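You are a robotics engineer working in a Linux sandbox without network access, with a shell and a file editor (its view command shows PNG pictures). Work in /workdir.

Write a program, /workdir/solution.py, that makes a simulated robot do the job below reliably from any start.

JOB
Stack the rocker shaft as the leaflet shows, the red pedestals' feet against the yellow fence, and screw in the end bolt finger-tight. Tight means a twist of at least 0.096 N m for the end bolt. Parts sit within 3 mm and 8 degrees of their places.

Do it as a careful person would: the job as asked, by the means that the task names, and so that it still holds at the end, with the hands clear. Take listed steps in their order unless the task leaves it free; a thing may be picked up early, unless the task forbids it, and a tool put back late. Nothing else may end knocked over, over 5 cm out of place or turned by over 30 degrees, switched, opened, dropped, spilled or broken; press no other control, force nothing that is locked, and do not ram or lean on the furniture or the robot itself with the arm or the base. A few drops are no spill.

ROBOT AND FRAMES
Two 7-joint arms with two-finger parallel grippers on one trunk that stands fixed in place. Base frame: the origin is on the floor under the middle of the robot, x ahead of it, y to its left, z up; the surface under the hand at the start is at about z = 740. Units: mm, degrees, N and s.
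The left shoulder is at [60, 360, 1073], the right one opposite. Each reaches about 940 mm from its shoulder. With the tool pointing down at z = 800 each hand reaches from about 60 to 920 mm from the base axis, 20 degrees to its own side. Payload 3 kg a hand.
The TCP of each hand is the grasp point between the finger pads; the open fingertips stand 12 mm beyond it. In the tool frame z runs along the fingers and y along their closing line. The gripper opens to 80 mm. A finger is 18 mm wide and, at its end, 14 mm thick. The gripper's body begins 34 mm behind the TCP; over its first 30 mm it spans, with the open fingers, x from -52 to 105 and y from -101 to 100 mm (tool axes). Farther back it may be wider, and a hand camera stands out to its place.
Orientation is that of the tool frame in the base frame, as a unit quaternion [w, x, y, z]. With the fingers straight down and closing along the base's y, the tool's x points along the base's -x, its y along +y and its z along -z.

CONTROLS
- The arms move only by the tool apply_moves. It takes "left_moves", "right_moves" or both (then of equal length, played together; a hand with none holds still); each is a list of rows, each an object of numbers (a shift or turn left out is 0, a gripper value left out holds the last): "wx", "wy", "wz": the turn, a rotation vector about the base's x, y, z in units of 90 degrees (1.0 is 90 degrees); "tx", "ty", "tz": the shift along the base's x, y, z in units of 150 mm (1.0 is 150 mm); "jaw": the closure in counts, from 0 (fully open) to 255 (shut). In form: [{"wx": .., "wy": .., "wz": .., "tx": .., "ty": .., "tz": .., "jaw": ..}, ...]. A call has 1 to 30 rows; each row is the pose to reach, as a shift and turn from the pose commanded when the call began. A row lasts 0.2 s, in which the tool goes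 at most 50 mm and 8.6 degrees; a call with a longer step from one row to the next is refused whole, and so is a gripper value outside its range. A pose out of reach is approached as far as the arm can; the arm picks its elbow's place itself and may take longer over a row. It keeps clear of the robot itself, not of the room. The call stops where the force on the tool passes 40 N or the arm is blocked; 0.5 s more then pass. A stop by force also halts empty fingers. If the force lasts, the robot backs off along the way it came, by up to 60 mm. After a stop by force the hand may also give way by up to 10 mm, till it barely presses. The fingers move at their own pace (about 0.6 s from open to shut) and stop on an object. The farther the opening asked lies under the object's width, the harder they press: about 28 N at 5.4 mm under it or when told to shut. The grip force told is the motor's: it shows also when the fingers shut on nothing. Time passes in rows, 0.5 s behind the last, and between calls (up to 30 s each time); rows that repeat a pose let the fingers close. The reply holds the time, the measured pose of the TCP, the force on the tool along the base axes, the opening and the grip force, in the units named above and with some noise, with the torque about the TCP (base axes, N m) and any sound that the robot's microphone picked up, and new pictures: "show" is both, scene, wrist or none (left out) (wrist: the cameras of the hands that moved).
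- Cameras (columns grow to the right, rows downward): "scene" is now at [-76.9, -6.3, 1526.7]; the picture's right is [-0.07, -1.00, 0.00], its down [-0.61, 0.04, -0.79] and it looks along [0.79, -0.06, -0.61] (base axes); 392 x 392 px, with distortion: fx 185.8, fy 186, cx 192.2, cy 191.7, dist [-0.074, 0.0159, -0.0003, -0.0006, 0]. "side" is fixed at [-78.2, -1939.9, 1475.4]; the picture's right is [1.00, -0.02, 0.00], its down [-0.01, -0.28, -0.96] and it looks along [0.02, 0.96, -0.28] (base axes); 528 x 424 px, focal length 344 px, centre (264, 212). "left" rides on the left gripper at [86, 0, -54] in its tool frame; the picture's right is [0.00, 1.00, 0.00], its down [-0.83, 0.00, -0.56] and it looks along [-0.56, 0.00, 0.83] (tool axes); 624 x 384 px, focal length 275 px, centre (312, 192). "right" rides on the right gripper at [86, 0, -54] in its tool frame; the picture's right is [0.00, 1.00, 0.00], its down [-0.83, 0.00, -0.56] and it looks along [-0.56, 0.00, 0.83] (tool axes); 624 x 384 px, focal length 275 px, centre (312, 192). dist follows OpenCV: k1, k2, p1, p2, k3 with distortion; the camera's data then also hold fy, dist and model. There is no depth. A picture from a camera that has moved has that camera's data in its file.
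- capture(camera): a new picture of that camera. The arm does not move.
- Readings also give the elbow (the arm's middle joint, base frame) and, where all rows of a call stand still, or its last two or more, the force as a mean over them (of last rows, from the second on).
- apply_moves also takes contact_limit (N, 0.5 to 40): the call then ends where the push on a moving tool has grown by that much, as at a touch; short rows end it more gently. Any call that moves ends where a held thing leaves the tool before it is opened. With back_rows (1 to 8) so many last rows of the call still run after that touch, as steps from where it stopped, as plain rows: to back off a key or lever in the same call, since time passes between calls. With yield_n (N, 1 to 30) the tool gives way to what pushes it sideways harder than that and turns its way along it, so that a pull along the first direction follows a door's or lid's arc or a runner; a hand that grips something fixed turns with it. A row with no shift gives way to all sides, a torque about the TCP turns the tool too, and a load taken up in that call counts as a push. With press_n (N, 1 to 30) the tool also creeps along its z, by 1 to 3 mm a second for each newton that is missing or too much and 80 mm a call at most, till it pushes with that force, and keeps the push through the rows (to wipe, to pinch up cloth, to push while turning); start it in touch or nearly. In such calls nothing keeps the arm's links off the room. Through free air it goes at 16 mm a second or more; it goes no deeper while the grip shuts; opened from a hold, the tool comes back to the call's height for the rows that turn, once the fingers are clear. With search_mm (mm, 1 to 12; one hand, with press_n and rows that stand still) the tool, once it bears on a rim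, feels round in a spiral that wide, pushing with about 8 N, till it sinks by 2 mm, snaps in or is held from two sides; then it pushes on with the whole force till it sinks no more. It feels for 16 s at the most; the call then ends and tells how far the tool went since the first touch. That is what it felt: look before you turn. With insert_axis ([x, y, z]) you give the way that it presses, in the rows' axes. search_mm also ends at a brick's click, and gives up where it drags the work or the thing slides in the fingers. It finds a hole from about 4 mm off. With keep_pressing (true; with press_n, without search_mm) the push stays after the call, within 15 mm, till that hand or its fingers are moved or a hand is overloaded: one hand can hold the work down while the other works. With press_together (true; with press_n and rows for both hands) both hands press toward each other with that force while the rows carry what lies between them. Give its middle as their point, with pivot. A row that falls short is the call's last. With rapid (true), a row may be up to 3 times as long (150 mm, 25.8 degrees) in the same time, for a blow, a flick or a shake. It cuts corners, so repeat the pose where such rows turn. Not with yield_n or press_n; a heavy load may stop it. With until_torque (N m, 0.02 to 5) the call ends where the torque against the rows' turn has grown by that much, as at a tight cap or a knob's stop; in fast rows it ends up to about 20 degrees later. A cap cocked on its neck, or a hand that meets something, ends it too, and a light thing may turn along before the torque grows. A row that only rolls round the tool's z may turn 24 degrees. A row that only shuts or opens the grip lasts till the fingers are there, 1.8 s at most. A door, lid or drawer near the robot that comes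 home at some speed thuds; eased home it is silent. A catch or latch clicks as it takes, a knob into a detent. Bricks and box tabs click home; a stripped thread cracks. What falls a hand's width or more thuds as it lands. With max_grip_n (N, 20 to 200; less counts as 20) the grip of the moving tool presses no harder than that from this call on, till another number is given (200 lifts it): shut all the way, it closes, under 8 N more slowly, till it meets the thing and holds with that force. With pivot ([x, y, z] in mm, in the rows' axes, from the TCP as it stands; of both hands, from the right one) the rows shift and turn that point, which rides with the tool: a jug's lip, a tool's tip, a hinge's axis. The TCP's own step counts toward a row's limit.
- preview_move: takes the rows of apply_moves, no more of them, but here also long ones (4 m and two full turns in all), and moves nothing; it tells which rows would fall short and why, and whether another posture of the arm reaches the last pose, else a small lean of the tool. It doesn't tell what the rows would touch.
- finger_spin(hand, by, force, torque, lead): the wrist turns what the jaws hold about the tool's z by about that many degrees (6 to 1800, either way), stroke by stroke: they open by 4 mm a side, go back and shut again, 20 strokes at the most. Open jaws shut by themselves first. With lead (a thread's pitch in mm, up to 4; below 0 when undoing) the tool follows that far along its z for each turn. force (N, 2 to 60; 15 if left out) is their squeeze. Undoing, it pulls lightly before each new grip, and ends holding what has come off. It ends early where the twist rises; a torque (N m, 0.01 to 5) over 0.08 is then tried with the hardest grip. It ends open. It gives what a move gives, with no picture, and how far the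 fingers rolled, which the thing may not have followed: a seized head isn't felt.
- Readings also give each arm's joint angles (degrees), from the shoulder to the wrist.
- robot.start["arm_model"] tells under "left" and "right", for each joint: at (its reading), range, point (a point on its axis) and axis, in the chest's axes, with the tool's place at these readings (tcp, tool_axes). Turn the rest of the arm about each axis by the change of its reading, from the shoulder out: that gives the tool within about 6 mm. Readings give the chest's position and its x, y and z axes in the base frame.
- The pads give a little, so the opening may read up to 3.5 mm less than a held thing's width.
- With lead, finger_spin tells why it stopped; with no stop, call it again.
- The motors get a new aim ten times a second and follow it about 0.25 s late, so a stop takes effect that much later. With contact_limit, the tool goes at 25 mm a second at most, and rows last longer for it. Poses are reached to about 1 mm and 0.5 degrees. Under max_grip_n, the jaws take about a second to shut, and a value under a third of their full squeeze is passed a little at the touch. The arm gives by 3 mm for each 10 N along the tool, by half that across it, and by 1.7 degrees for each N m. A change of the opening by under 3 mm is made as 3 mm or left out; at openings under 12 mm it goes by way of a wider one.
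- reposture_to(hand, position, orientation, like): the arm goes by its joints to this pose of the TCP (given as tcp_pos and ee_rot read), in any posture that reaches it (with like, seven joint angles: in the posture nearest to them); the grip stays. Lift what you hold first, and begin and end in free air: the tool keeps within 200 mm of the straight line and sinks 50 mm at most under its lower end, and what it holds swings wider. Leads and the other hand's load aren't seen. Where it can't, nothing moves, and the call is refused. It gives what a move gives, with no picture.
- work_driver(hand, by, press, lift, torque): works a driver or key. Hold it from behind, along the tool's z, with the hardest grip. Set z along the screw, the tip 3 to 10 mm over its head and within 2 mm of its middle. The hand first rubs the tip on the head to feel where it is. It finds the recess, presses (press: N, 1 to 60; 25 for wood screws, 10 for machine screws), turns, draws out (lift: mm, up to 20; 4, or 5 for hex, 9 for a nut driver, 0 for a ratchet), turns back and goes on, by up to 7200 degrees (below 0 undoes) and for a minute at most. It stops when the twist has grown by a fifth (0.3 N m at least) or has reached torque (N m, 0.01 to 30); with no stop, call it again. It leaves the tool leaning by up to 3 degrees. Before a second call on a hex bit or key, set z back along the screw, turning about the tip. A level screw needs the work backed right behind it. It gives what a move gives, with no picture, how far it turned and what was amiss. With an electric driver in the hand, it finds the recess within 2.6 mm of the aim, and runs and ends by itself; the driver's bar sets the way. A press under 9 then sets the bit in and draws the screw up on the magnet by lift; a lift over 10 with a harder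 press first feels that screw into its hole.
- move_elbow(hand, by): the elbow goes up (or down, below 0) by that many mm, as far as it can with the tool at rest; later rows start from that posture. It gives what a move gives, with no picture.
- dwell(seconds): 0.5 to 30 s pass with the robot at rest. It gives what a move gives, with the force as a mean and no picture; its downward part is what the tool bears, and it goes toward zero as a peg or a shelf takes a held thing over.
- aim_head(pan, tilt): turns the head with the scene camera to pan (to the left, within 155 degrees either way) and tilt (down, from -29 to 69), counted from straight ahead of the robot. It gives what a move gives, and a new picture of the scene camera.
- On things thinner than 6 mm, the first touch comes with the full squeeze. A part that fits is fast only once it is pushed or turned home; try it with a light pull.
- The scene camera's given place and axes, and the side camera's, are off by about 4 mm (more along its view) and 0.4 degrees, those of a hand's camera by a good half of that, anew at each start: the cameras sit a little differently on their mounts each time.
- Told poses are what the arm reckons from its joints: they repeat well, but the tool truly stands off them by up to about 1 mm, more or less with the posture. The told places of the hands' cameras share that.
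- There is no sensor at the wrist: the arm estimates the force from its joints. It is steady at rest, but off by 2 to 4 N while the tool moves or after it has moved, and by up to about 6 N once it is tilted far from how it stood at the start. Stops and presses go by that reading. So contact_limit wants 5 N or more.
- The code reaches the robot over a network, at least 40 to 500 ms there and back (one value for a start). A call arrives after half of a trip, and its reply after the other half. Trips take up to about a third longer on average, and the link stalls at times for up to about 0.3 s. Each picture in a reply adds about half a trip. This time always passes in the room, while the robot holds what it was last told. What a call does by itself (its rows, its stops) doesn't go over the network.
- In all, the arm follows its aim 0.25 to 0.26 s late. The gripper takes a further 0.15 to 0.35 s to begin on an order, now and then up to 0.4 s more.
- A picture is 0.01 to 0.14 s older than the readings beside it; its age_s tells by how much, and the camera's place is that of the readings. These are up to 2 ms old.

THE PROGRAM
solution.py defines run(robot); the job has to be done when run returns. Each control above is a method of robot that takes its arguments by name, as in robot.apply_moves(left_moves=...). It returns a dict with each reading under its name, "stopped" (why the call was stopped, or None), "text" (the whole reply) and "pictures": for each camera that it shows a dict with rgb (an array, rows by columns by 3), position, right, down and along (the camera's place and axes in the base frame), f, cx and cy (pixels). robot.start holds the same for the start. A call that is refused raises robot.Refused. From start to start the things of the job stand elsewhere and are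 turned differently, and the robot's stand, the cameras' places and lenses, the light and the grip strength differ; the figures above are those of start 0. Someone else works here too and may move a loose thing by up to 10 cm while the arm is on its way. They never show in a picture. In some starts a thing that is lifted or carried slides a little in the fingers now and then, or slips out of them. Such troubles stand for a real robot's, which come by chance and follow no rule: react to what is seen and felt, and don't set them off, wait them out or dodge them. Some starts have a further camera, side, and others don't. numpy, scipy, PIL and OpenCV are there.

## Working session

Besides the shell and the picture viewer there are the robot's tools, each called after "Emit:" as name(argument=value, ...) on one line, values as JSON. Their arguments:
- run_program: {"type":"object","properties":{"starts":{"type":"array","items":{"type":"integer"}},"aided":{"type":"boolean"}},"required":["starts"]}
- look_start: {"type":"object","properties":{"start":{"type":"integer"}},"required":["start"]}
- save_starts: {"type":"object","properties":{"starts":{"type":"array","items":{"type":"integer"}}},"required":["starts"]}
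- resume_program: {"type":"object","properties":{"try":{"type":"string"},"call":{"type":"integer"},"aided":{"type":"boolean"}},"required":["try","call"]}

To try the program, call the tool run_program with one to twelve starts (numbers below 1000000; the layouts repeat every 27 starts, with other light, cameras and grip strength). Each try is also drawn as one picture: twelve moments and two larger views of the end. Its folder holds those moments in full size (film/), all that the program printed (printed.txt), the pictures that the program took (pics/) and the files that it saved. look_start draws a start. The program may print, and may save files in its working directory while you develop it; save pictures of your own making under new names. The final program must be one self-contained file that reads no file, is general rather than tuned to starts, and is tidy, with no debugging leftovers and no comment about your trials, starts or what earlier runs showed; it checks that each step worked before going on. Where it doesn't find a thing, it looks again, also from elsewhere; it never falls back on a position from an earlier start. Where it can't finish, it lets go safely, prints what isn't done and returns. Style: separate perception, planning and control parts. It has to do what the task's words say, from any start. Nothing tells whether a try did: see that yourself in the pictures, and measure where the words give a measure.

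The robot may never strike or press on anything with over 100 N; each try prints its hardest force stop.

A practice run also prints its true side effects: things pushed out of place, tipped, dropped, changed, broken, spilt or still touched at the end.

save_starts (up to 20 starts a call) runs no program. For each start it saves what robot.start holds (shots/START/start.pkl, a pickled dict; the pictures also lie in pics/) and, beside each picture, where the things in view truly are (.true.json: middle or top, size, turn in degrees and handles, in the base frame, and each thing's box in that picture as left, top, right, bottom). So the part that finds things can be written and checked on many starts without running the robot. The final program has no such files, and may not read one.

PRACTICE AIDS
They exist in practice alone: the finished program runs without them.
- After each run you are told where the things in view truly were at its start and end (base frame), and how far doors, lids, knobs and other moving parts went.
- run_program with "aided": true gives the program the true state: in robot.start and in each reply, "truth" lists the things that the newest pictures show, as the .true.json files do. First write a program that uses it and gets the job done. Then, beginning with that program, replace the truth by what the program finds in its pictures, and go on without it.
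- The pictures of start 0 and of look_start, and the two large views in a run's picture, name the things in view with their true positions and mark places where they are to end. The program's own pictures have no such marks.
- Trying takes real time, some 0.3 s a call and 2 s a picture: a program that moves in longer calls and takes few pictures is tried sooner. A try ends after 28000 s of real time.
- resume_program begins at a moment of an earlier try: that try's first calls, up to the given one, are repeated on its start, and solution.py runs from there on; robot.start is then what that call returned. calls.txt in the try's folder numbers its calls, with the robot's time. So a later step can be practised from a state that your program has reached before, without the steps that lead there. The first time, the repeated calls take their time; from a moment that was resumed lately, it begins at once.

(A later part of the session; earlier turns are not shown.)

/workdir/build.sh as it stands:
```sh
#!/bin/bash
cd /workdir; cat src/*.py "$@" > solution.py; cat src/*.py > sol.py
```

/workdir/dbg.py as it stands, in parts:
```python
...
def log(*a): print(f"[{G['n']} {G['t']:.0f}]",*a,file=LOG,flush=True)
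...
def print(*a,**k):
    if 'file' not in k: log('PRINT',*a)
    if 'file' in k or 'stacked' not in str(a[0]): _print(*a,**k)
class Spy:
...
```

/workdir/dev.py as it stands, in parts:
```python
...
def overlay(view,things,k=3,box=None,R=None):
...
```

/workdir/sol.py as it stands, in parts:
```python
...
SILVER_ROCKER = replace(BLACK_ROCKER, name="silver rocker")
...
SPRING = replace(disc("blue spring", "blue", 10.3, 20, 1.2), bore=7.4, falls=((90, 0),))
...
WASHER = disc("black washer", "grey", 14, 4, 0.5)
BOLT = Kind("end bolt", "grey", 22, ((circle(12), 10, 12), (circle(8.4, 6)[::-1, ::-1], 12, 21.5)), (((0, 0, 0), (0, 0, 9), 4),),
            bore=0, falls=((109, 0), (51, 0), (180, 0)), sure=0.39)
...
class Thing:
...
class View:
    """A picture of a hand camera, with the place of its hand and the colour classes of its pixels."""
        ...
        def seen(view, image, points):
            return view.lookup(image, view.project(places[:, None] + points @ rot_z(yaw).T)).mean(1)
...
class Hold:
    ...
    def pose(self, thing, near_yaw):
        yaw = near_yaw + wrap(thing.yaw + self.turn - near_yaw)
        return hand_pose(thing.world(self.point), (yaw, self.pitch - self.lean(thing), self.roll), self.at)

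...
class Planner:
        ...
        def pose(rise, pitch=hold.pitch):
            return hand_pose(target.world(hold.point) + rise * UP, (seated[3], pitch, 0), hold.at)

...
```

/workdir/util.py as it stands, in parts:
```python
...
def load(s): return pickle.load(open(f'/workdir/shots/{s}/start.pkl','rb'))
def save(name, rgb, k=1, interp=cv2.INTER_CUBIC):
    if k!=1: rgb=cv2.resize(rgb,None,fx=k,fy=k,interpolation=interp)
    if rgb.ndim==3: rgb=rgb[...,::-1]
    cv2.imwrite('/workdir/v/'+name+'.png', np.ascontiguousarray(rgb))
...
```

```bash
cd /workdir && sed -i "s/    if 'file' in k or 'stacked' not in str(a\[0\]): _print(\*a,\*\*k)/    if 'file' in k or str(a[0]).startswith(('Done','Stopped')): _print(*a,**k)/" dbg.py && cat > lg.sh <<'EOF'
#!/bin/bash
# compact log
sed -E 's/np.float64|array|np.int64//g; s/[()]//g; s/ +/ /g; s/\[ /[/g; s/ ,/,/g; s/ \]/]/g; s/, /,/g; s/\.,/,/g; s/\.\]/]/g; s/stopped in row//; s/apply_moves//; s/the commanded pose.*//; s/ hand:/:/; s/'"'"'//g' /workdir/runs/$1/log.txt
EOF
chmod +x lg.sh; ./lg.sh 027_start0 | grep -v "PRINT.*stacked" | head -128 | cut -c1-175
```

```text
[15 54] SURVEY#1 True 20 [710.2 -0.4 740] -0.2 {left: [710.2,-0.5,1022.2],right: [710.1,-0.3,1022.1]} [end bolt,[652.5,-238,740],0.0]
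[15 54] ACTION 0 black rocker carry,left,silver rocker,[837.2,102.8,754.8,-193.5,-12,0],room 8,open 38,[495,165,740],0 36s
[22 100] table#2 silver rocker 1 s0.66 [838.4,102,740],-88,0.00019926468504632598 moved [-0.1 -0.5 -0] err [-0.7,0.1,-0],0.0,0
[23 104] table#3 silver rocker 2 s0.64 [838.9,102,740],-88,0.0008410210931452529 moved [0.5 -0.1 0] err [-0.2,-0,0],-0.4,0
[33 127] table#4 silver rocker 1 s0.67 [494.6,164.9,740],270,0.0001050079185289825 moved [-0.4 -0.1 -0] err [-0.4,0.2,-0],0.8,0
[38 137] ACTION 0 black rocker drag,left,red pedestal,[822.7,-9.8,801.1,-170.3,-0,42],room 12,open 75,[788,147,740],0.0 37s
[40 171] table#5 red pedestal 1 s0.82 [788.2,-3,740],15,0.0010093864272026458 moved [0.2 -0. 0] err [-0.6,0.3,0],-1.4,0
[41 173] table#6 red pedestal 2 s0.71 [788.6,-3,740],15,0.003468133111505033 moved [0.3 0.1 0] err [-0.3,0.4,0],-1.2,0
[43 179] PRINT black rocker: the fingertip didnt land on it
[59 227] SURVEY#7 True 20 [710.2 -0.4 740] -0.2 {left: [710.2,-0.5,1022.2],right: [710.1,-0.3,1022.1]} [end bolt,[652.5,-238,740],0.0]
[59 227] ACTION 0 black rocker stack,left,black rocker,[589,215,753.5,-6,0,0],room 30,open 80,None 1s
[66 261] table#8 black rocker 1 s0.67 [588.8,209.3,740],175,-0.0005873162035867664 moved [0.3 -0.7 -0] err [-0.6,0.1,-0],0.3,0
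[67 265] table#9 black rocker 2 s0.67 [588.8,209.3,740],175,-0.0021432973553159587 moved [-0. -0.1 -0] err [-0.6,0.1,-0],0.2,0
[73 281] hand#10 s0.44 [-0.8,-0.3,-1.4],-1.0,-0.7 w 67.9 true tilt 34
[82 305] shaft#11 black rocker s0.44 [0.2,0.2,-1.3],5.0 true [0.6,0.6,-0.2],4.0,0
[87 313] ACTION 1 red pedestal stack,right,red pedestal,[575.1,-33.4,758,85.5,0,0],room 26,open 51,None 1s
[94 330] table#12 red pedestal 1 s0.86 [577,-15.4,740],-94,0.0009753783805393305 moved [0.5 0.1 0] err [0.3,0.1,0],0.6,0
[95 334] table#13 red pedestal 2 s0.86 [577.1,-15.6,740],-94,0.004082733958732074 moved [0.1 -0.2 -0] err [0.3,-0.1,-0],0.5,0
[100 342] stop  None [575. -33.4 876.6] [0.5 -0.8 0.4] 0.0  4 right: the held thing left the tool; 
[100 342] PRINT red pedestal: it slipped out of the fingers
[113 381] SURVEY#14 True 19 [710.2 -0.4 740] -0.2 {left: [710.2,-0.5,1022.2],right: [710.1,-0.3,1022.1]} [red pedestal,[536.3,-36.2,753],90,end bolt,[652.5,-238,740],0.0]
[113 381] ACTION 1 red pedestal stack,right,red pedestal,[762.3,-156.6,758,78,0,0],room 28,open 51,None 1s
[120 414] table#15 red pedestal 1 s0.86 [766.4,-139.5,740],-101,0.0006786072226790204 moved [0.4 -0.5 0] err [-0.2,0.1,0],-0.4,0
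[121 417] table#16 red pedestal 2 s0.86 [766.3,-139.6,740],-101,0.0035499168607987094 moved [-0. -0.1 -0] err [-0.3,0,0],-0.3,0
[126 431] hand#17 s0.65 [-0,-0.1,-2.5],-0.0,-3.2 w 37.3 true tilt 38
[135 454] shaft#18 red pedestal s0.60 [-0.6,0.1,0.1],-0.4 true [-0.6,0.5,-1.1],-1.0,2
[140 464] ACTION 2 silver rocker stack,right,silver rocker,[577,62.5,753.5,45,0,0],room 30,open 80,None 1s
[142 472] table#19 silver rocker 1 s0.65 [581.2,58.9,740],-135,0.000197775193425206 moved [0.7 -0.1 0] err [0.2,-0,0],0.3,0
[143 475] table#20 silver rocker 2 s0.65 [581,58.8,740],-135,0.0009631480633948797 moved [-0.1 -0. -0] err [0.1,-0.1,-0],0.3,0
[149 490] hand#21 s0.40 [1.5,-0.4,1],-0.5,-0.0 w 67.9 true tilt 34
[158 513] shaft#22 silver rocker s0.48 [-0.6,0.4,0.4],3.6 true [-0.2,0.4,-0.1],3.0,0
[163 522] ACTION 3 blue spring stack,left,blue spring,[496.5,-66,755,-120,0,0],room 30,open 34,None 1s
[170 537] table#23 blue spring 1 s0.65 [497.4,-66.4,740],-3,0.0005665424756784414 moved [0.9 -0.4 0] err [0.4,-0.4,0],52.9,0
[171 541] table#24 blue spring 2 s0.54 [497.2,-66.5,740],-9,0.001619846828201106 moved [-0.2 -0.1 0] err [0.2,-0.5,0],46.9,0
[176 553] hand#25 s0.32 [0.4,-1.4,-6.2],-1.3,-13.5 w 20.2 true tilt 34
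[176 553] PRINT blue spring: it has slid in the fingers
[184 570] table#26 blue spring 1 s0.57 [492.8,255.5,740],316,0.00041437988018774873 moved [-2.2 0.5 0] err [-0.2,-0.5,0],43.7,0
[189 578] ACTION 3 blue spring stack,left,blue spring,[492.8,255.5,755,-119.3,0,0],room 30,open 34,None 1s
[191 584] table#27 blue spring 1 s0.60 [492.6,255.8,740],315,0.0003907788802272685 moved [-0.1 0.3 -0] err [-0.4,-0.2,0],42.7,0
[192 587] table#28 blue spring 2 s0.61 [492.6,255.9,740],315,-0.00018894472545867048 moved [-0. 0.1 -0] err [-0.4,-0.1,0],43.3,0
[197 600] hand#29 s0.35 [-0.3,-0.2,0.2],6.2,6.4 w 20.2 true tilt 34
[206 622] shaft#30 blue spring s0.50 [-1.9,0.1,-0.3],-5.6 true [-0.2,0.5,-0.2],-146.0,0
[211 629] ACTION 4 silver rocker stack,right,silver rocker,[489.5,165.6,753.5,88.5,0,0],room 30,open 80,None 0s
[218 646] table#31 silver rocker 1 s0.67 [495.3,164.8,740],-91,0.0007248930254376886 moved [0.8 -0.7 0] err [0.4,0.1,0],0.3,0
[219 649] table#32 silver rocker 2 s0.67 [495.3,164.8,740],-91,0.002409206031074523 moved [-0. -0. 0] err [0.3,0.1,0],0.3,0
[224 662] hand#33 s0.42 [-0.3,-0.8,-0.9],0.1,-0.9 w 67.9 true tilt 34
[233 684] shaft#34 silver rocker s0.48 [0.3,-0.2,-0.1],2.5 true [0.9,0.4,-0.1],2.0,0
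[238 692] ACTION 5 red pedestal stack,right,red pedestal,[832.7,-80.2,755.7,175.5,-15,0],room 11,open 51,None 0s
[240 697] table#35 red pedestal 1 s0.87 [817.3,-78.4,740],-1,0.0006576245212320666 moved [0.3 0.6 0] err [-0.2,-0.5,0],-0.0,0
[241 700] table#36 red pedestal 2 s0.87 [817.4,-78.4,740],-1,0.003771471393612593 moved [0.1 -0. 0] err [-0.1,-0.6,0],-0.1,0
[246 712] hand#37 s0.58 [-0.2,0.2,-0.4],-0.5,0.0 w 37.5 true tilt 19
[255 732] shaft#38 red pedestal s0.64 [0.2,0.1,-0.1],-0.3 true [-0.6,0.5,-0.1],-1.0,0
[260 740] ACTION 6 black rocker stack,left,black rocker,[828.8,193.3,755.1,-169.5,-15,0],room 26,open 80,None 1s
[267 754] table#39 black rocker 1 s0.67 [830.3,198.4,740],11,-6.80278488849325e-05 moved [0.8 -0.1 -0] err [0.1,0.1,-0],0.3,0
[268 758] table#40 black rocker 2 s0.67 [830.5,198.4,740],11,-0.00025707497933064825 moved [0.2 -0. -0] err [0.3,0,-0],-0.1,0
[273 770] hand#41 s0.43 [-1.3,-0.7,-2.1],0.0,-3.9 w 67.9 true tilt 0
[277 779] stop  None [695. 6.8 1008.6] [-20.9 17.9 4.9] 41.2  9 left: the held thing left the tool; 
[278 780] stop  None [692.7 7.6 1007.8] [-10.3 5.9 4.2] 38.4  1 left: the force on the tool passed its limit at 44 N the readings are from 
[279 782] stop  None [696.5 6.2 1009.2] [-4.3 4.3 3.5] 37.3  1 left: the force on the tool passed its limit at 40 N the readings are from 
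[281 784] stop  20 [697.1 6. 1006.3] [-7.5 4.5 2.7] 37.5  1 left: the force on the tool passed its limit at 44 N the readings are from 
[282 786] stop  20 [697.2 6.3 1004.5] [-4.3 4. 4.8] 37.5  2 left: the force on the tool changed by as much as was asked; the commanded p
[283 787] stop  20 [696.9 6.3 1002.9] [-4.5 3.5 3.5] 37.5  2 left: the force on the tool changed by as much as was asked; the commanded p
[284 789] stop  8 [696.9 6.2 1002.9] [-3.9 4.9 3.8] 37.5  3 left: the force on the tool changed by as much as was asked; the commanded p
[286 794] shaft#42 black rocker s0.40 [0.6,0.2,-1.9],40.9 true [0.2,0.7,-0.2],40.0,0
[291 802] ACTION 7 copper ring stack,right,copper ring,[605.5,-125,772,120,0,0],room 29,open 36,None 2s
[298 820] table#43 copper ring 1 s0.79 [605,-125.7,764],4,-6.463034314793897e-05 moved [-0.5 -0.7 -0] err [0,-0.7,-0],0.4,0
[299 824] table#44 copper ring 2 s0.81 [605.1,-125.6,764],9,-0.00014156149894670322 moved [0.1 0.1 -0] err [0.1,-0.6,-0],4.7,0
[304 836] hand#45 s0.52 [0.2,-0,-0.9],0.2,0.8 w 21.9 true tilt 34
[313 854] shaft#46 copper ring s0.53 [0.3,-0.3,-0.1],-0.0 true [-0.1,0.3,-0.1],55.0,0
[318 863] ACTION 8 brass banjo stack,right,brass banjo,[749,-235,753.5,-99,0,0],room 30,open 40,None 0s
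[321 875] table#47 brass banjo 1 s0.80 [749.8,-236.3,740],80,0.00011300475114382217 moved [0.8 -1.3 -0] err [0.4,-0.7,-0],1.1,0
[322 879] table#48 brass banjo 2 s0.78 [749.8,-236.1,740],80,7.840705247760272e-05 moved [-0. 0.3 -0] err [0.4,-0.4,-0],0.5,0
[328 897] hand#49 s0.43 [0.8,-0,-1],-0.5,0.4 w 25.8 true tilt 35
[337 916] shaft#50 brass banjo s0.47 [-0.3,0,0.2],-0.8 true [0.4,0.3,-0.1],0.0,0
[342 925] ACTION 9 copper ring stack,right,copper ring,[605,-175,772,120,0,0],room 30,open 36,None 1s
[344 931] table#51 copper ring 1 s0.78 [605,-175.5,764],-3,-4.129720564530528e-05 moved [-0. -0.5 -0] err [-0,-0.5,-0],1.7,0
[345 934] table#52 copper ring 2 s0.79 [605.1,-175.4,764],2,-2.136042139159859e-06 moved [0.2 0. -0] err [0.1,-0.4,-0],6.7,0
[350 946] hand#53 s0.54 [0.9,-0.1,-0.1],0.0,0.1 w 21.9 true tilt 34
[359 964] shaft#54 copper ring s0.47 [-0.9,-0.2,1.5],0.0 true [-0.1,0.3,-0.1],56.0,0
[364 972] ACTION 10 black rocker carry,left,black rocker,[677,107.5,753.5,-117,0,0],room 9,open 38,[510,165,740],0 2s
[371 989] table#55 black rocker 1 s0.62 [677.1,107.6,740],-12,0.00024263324436331335 moved [0.1 0.1 -0] err [-0.1,-0.8,-0],-0.2,0
[372 993] table#56 black rocker 2 s0.62 [677.1,107.9,740],-12,0.0012649071347657327 moved [-0. 0.3 -0] err [-0.1,-0.6,-0],-0.1,0
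[382 1012] table#57 black rocker 1 s0.63 [510.2,165.1,740],0,0.00020515102666652518 moved [0.2 0.1 -0] err [-0.1,0.1,-0],1.4,0
[384 1018] ACTION 10 black rocker stack,left,black rocker,[510.3,160.1,753.5,-179.6,0,0],room 30,open 80,None 0s
[386 1022] table#58 black rocker 1 s0.69 [510.3,165.1,740],-1,-6.419039372169866e-05 moved [0.1 0. -0] err [0,0.1,-0],0.2,0
[387 1026] table#59 black rocker 2 s0.68 [510.4,165,740],-1,-0.0006782537020933283 moved [0.1 -0.1 -0] err [0.1,0.1,-0],0.2,0
[392 1035] stop  None [509.4 159.7 879.3] [-1.8 -1. 2.6] 0.0  4 left: the held thing left the tool; 
[392 1035] PRINT black rocker: it slipped out of the fingers
[408 1075] SURVEY#60 True 10 [710.2 -0.4 740] -0.2 {left: [710.2,-0.5,1022.2],right: [710.1,-0.3,1022.1]} [red pedestal,[536.8,-36.2,753],90,end bolt,[652.5,-238,740],0.0]
[408 1075] ACTION 10 black rocker stack,left,black rocker,[565.9,130.5,753.5,-175.5,0,0],room 30,open 80,None 0s
[415 1100] table#61 black rocker 1 s0.56 [566.1,137.1,740],8,-0.0005322067552885282 moved [0.6 1.6 -0] err [-4.2,-1.2,-0],-1.6,180
[416 1104] table#62 black rocker 2 s0.56 [566.2,137.1,740],8,-0.0018590011012692377 moved [0.1 -0. -0] err [-4.1,-1.2,-0],-1.6,180
[421 1115] hand#63 s0.39 [-0.2,-0.3,-0.5],-2.2,-0.3 w 68.1 true tilt 146
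[430 1135] shaft#64 black rocker s0.34 [1.3,0.7,-2.7],-2.9 true [3.9,0.5,-0.2],1.0,180
[435 1142] ACTION 11 red pedestal carry,left,red pedestal,[523.1,-28.3,761.7,-70.5,25.6,0],room 30,open 60,[510,162.5,743.6],16 1s
[437 1150] table#65 red pedestal 1 s0.76 [537.7,-36.3,753],110,90.0010962178989 moved [0.9 -0.1 0] err [13.5,-14.3,21],-179.5,90
[438 1154] table#66 red pedestal 2 s0.78 [537.6,-36.2,753],109,90.00225536592922 moved [-0.1 0. -0] err [13.4,-14.3,21],-179.5,90
[445 1172] stop  5 [500.2 157.2 758.3] [-0.2 0.6 2.8] 43.0  8 left: the force on the tool changed by as much as was asked; the commanded p
[448 1177] table#67 red pedestal 1 s0.77 [508.9,167.9,740],82,-0.00010266349779126981 moved [-1.1 2.9 0] err [-0.5,-1,0],-103.9,0
[453 1186] ACTION 11 red pedestal stack,left,red pedestal,[482.5,157.9,758,-97.9,0,0],room 30,open 51,None 1s
[455 1193] table#68 red pedestal 1 s0.81 [509.4,169.1,740],83,0.00195489139711114 moved [0.5 1.2 0] err [-0,0.3,0],-102.7,0
[456 1196] table#69 red pedestal 2 s0.82 [509.2,168.9,740],83,0.00551740304837753 moved [-0.2 -0.2 0] err [-0.3,0.1,0],-103.2,0
[458 1200] stop  8 [483.2 158.9 770] [-2.8 -1.3 2.6] 51.1  5 left: the force on the tool changed by as much as was asked; the commanded p
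[458 1200] PRINT red pedestal: the fingers landed on something
[471 1238] SURVEY#70 True 9 [710.2 -0.4 740] -0.2 {left: [710.2,-0.5,1022.2],right: [710.1,-0.3,1022.1]} [end bolt,[653,-238,740],0.0]
[471 1238] ACTION 11 red pedestal stack,right,red pedestal,[491.6,167.1,758,6,0,0],room 30,open 51,None 1s
[477 1261] table#71 red pedestal 1 s0.86 [510,168.5,740],-174,0.001287450376999544 moved [0.5 -0.5 0] err [0.5,-0.3,0],0.3,0
[478 1264] table#72 red pedestal 2 s0.86 [509.7,168.6,740],-174,0.004080627069551025 moved [-0.3 0. -0] err [0.2,-0.3,-0],0.3,0
[484 1280] hand#73 s0.64 [-0.2,-0.3,-0.2],0.7,-0.1 w 37.5 true tilt 34
[493 1298] shaft#74 red pedestal s0.65 [-0.5,0.1,0.2],-0.5 true [-0.6,0.5,-1.1],-1.0,1
[498 1306] ACTION 12 silver rocker stack,left,silver rocker,[639.5,215.5,753.5,-6,0,0],room 30,open 80,None 0s
[505 1324] table#75 silver rocker 1 s0.60 [638.8,210.5,740],174,0.0006889920634861306 moved [-0.2 -0. 0] err [0.4,0.3,0],-0.5,0
[506 1328] table#76 silver rocker 2 s0.60 [638.6,210.4,740],174,0.0022409552542987468 moved [-0.2 -0.1 0] err [0.2,0.2,0],-0.6,0
[512 1344] hand#77 s0.36 [-0.5,-0.4,-1.5],-0.6,0.6 w 67.9 true tilt 34
[521 1362] shaft#78 silver rocker s0.41 [-0.8,0.2,0.1],3.7 true [0.7,0.6,-0.2],3.0,0
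[526 1369] ACTION 13 blue spring stack,right,blue spring,[802,-252,755,120,0,0],room 30,open 34,None 0s
[533 1385] table#79 blue spring 1 s0.68 [802.4,-254.5,740],-3,-0.0002882638519129886 moved [0.4 -2.5 -0] err [-0.6,-0.5,-0],-138.4,0
[534 1388] table#80 blue spring 2 s0.61 [802.5,-254.5,740],3,-0.0009255598165275889 moved [0.1 0.1 -0] err [-0.5,-0.5,-0],-132.0,0
[539 1400] hand#81 s0.39 [-1.4,0.5,0.4],-7.4,19.4 w 20.2 true tilt 34
[539 1400] PRINT blue spring: it has slid in the fingers
[544 1413] stop  5 [491.8 -164.2 757.7] [0.9 -0.3 2.1] 20.2  8 right: the force on the tool changed by as much as was asked; the commanded 
[547 1417] table#82 blue spring 1 s0.70 [495,-165.3,740],59,0.00024344090632563462 moved [-0. -0.3 -0] err [1,-0.3,-0],-125.5,0
[552 1425] ACTION 13 blue spring stack,right,blue spring,[495,-165.3,755,118.5,0,0],room 30,open 34,None 1s
[554 1430] table#83 blue spring 1 s0.62 [494.4,-164.6,740],63,-0.00022971411557986006 moved [-0.6 0.7 -0] err [0.4,0.4,-0],-120.6,0
[555 1434] table#84 blue spring 2 s0.60 [494.4,-164.6,740],59,-0.0011536983423506837 moved [0. -0. -0] err [0.4,0.4,-0],-125.3,0
[560 1446] hand#85 s0.36 [-2,0.2,1.7],-1.5,21.9 w 20.7 true tilt 34
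[560 1446] PRINT blue spring: it has slid in the fingers
[565 1459] stop  5 [491.7 -166.3 757.1] [-0.6 -0.7 2.9] 20.7  8 right: the force on the tool changed by as much as was asked; the commanded 
```

```bash
cd /workdir
cat >> dev.py <<'EOF'
def kept(path):
    import sol
    raws,(n,p,y,t,sp),extra=pickle.load(open(path,'rb'))
    K={k.name:k for k in (*sol.STACK,sol.BOLT,sol.RACK,sol.STAND)}
    return [sol.View(*r) for r in raws],sol.Thing(K[n],p,y,t,sp),extra
def held(path):
    (v,),e,(tcp,axes)=kept(path); v.tcp,v.axes=tcp,axes; return v,e
EOF
cat > t25.py <<'EOF'
from dev import *
from sol import *
import sys
ims=[];seen={}
for f in sorted(glob.glob('runs/027_start*/*_hand.pkl')):
    v,e=held(f); k=e.kind.name+f[:15]
    if k in seen or (f[14]=='2' and e.kind not in (BOLT,SPRING,WASHER,SILVER_ROCKER)): continue
    seen[k]=1
    ims.append(overlay(v,[e],k=2,R=(115,65)))
save('v/a.png',np.vstack([np.hstack((ims+[ims[0]*0]*3)[i:i+3]) for i in range(0,12,3)]))
EOF
grep -n "def save\|def tile" -A3 util.py; ./build.sh dbg.py; python t25.py
```

```text
3:def save(name, rgb, k=1, interp=cv2.INTER_CUBIC):
4-    if k!=1: rgb=cv2.resize(rgb,None,fx=k,fy=k,interpolation=interp)
5-    if rgb.ndim==3: rgb=rgb[...,::-1]
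6-    cv2.imwrite('/workdir/v/'+name+'.png', np.ascontiguousarray(rgb))
--
52:def tile(ims,n):
53-    h=max(i.shape[0] for i in ims); w=max(i.shape[1] for i in ims)
54-    ims=[np.pad(i if i.ndim==3 else np.dstack([i]*3),((0,h-i.shape[0]),(0,w-i.shape[1]),(0,0))) for i in ims]
55-    while len(ims)%n: ims.append(ims[0]*0)
```

```bash
cd /workdir && sed -i "s#^save(.*#save('a',tile(ims,3))#" t25.py && python t25.py && ls -la v/a.png
```

```text
-rw-r--r-- 1 agent agent 1677687 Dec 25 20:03 v/a.png
```

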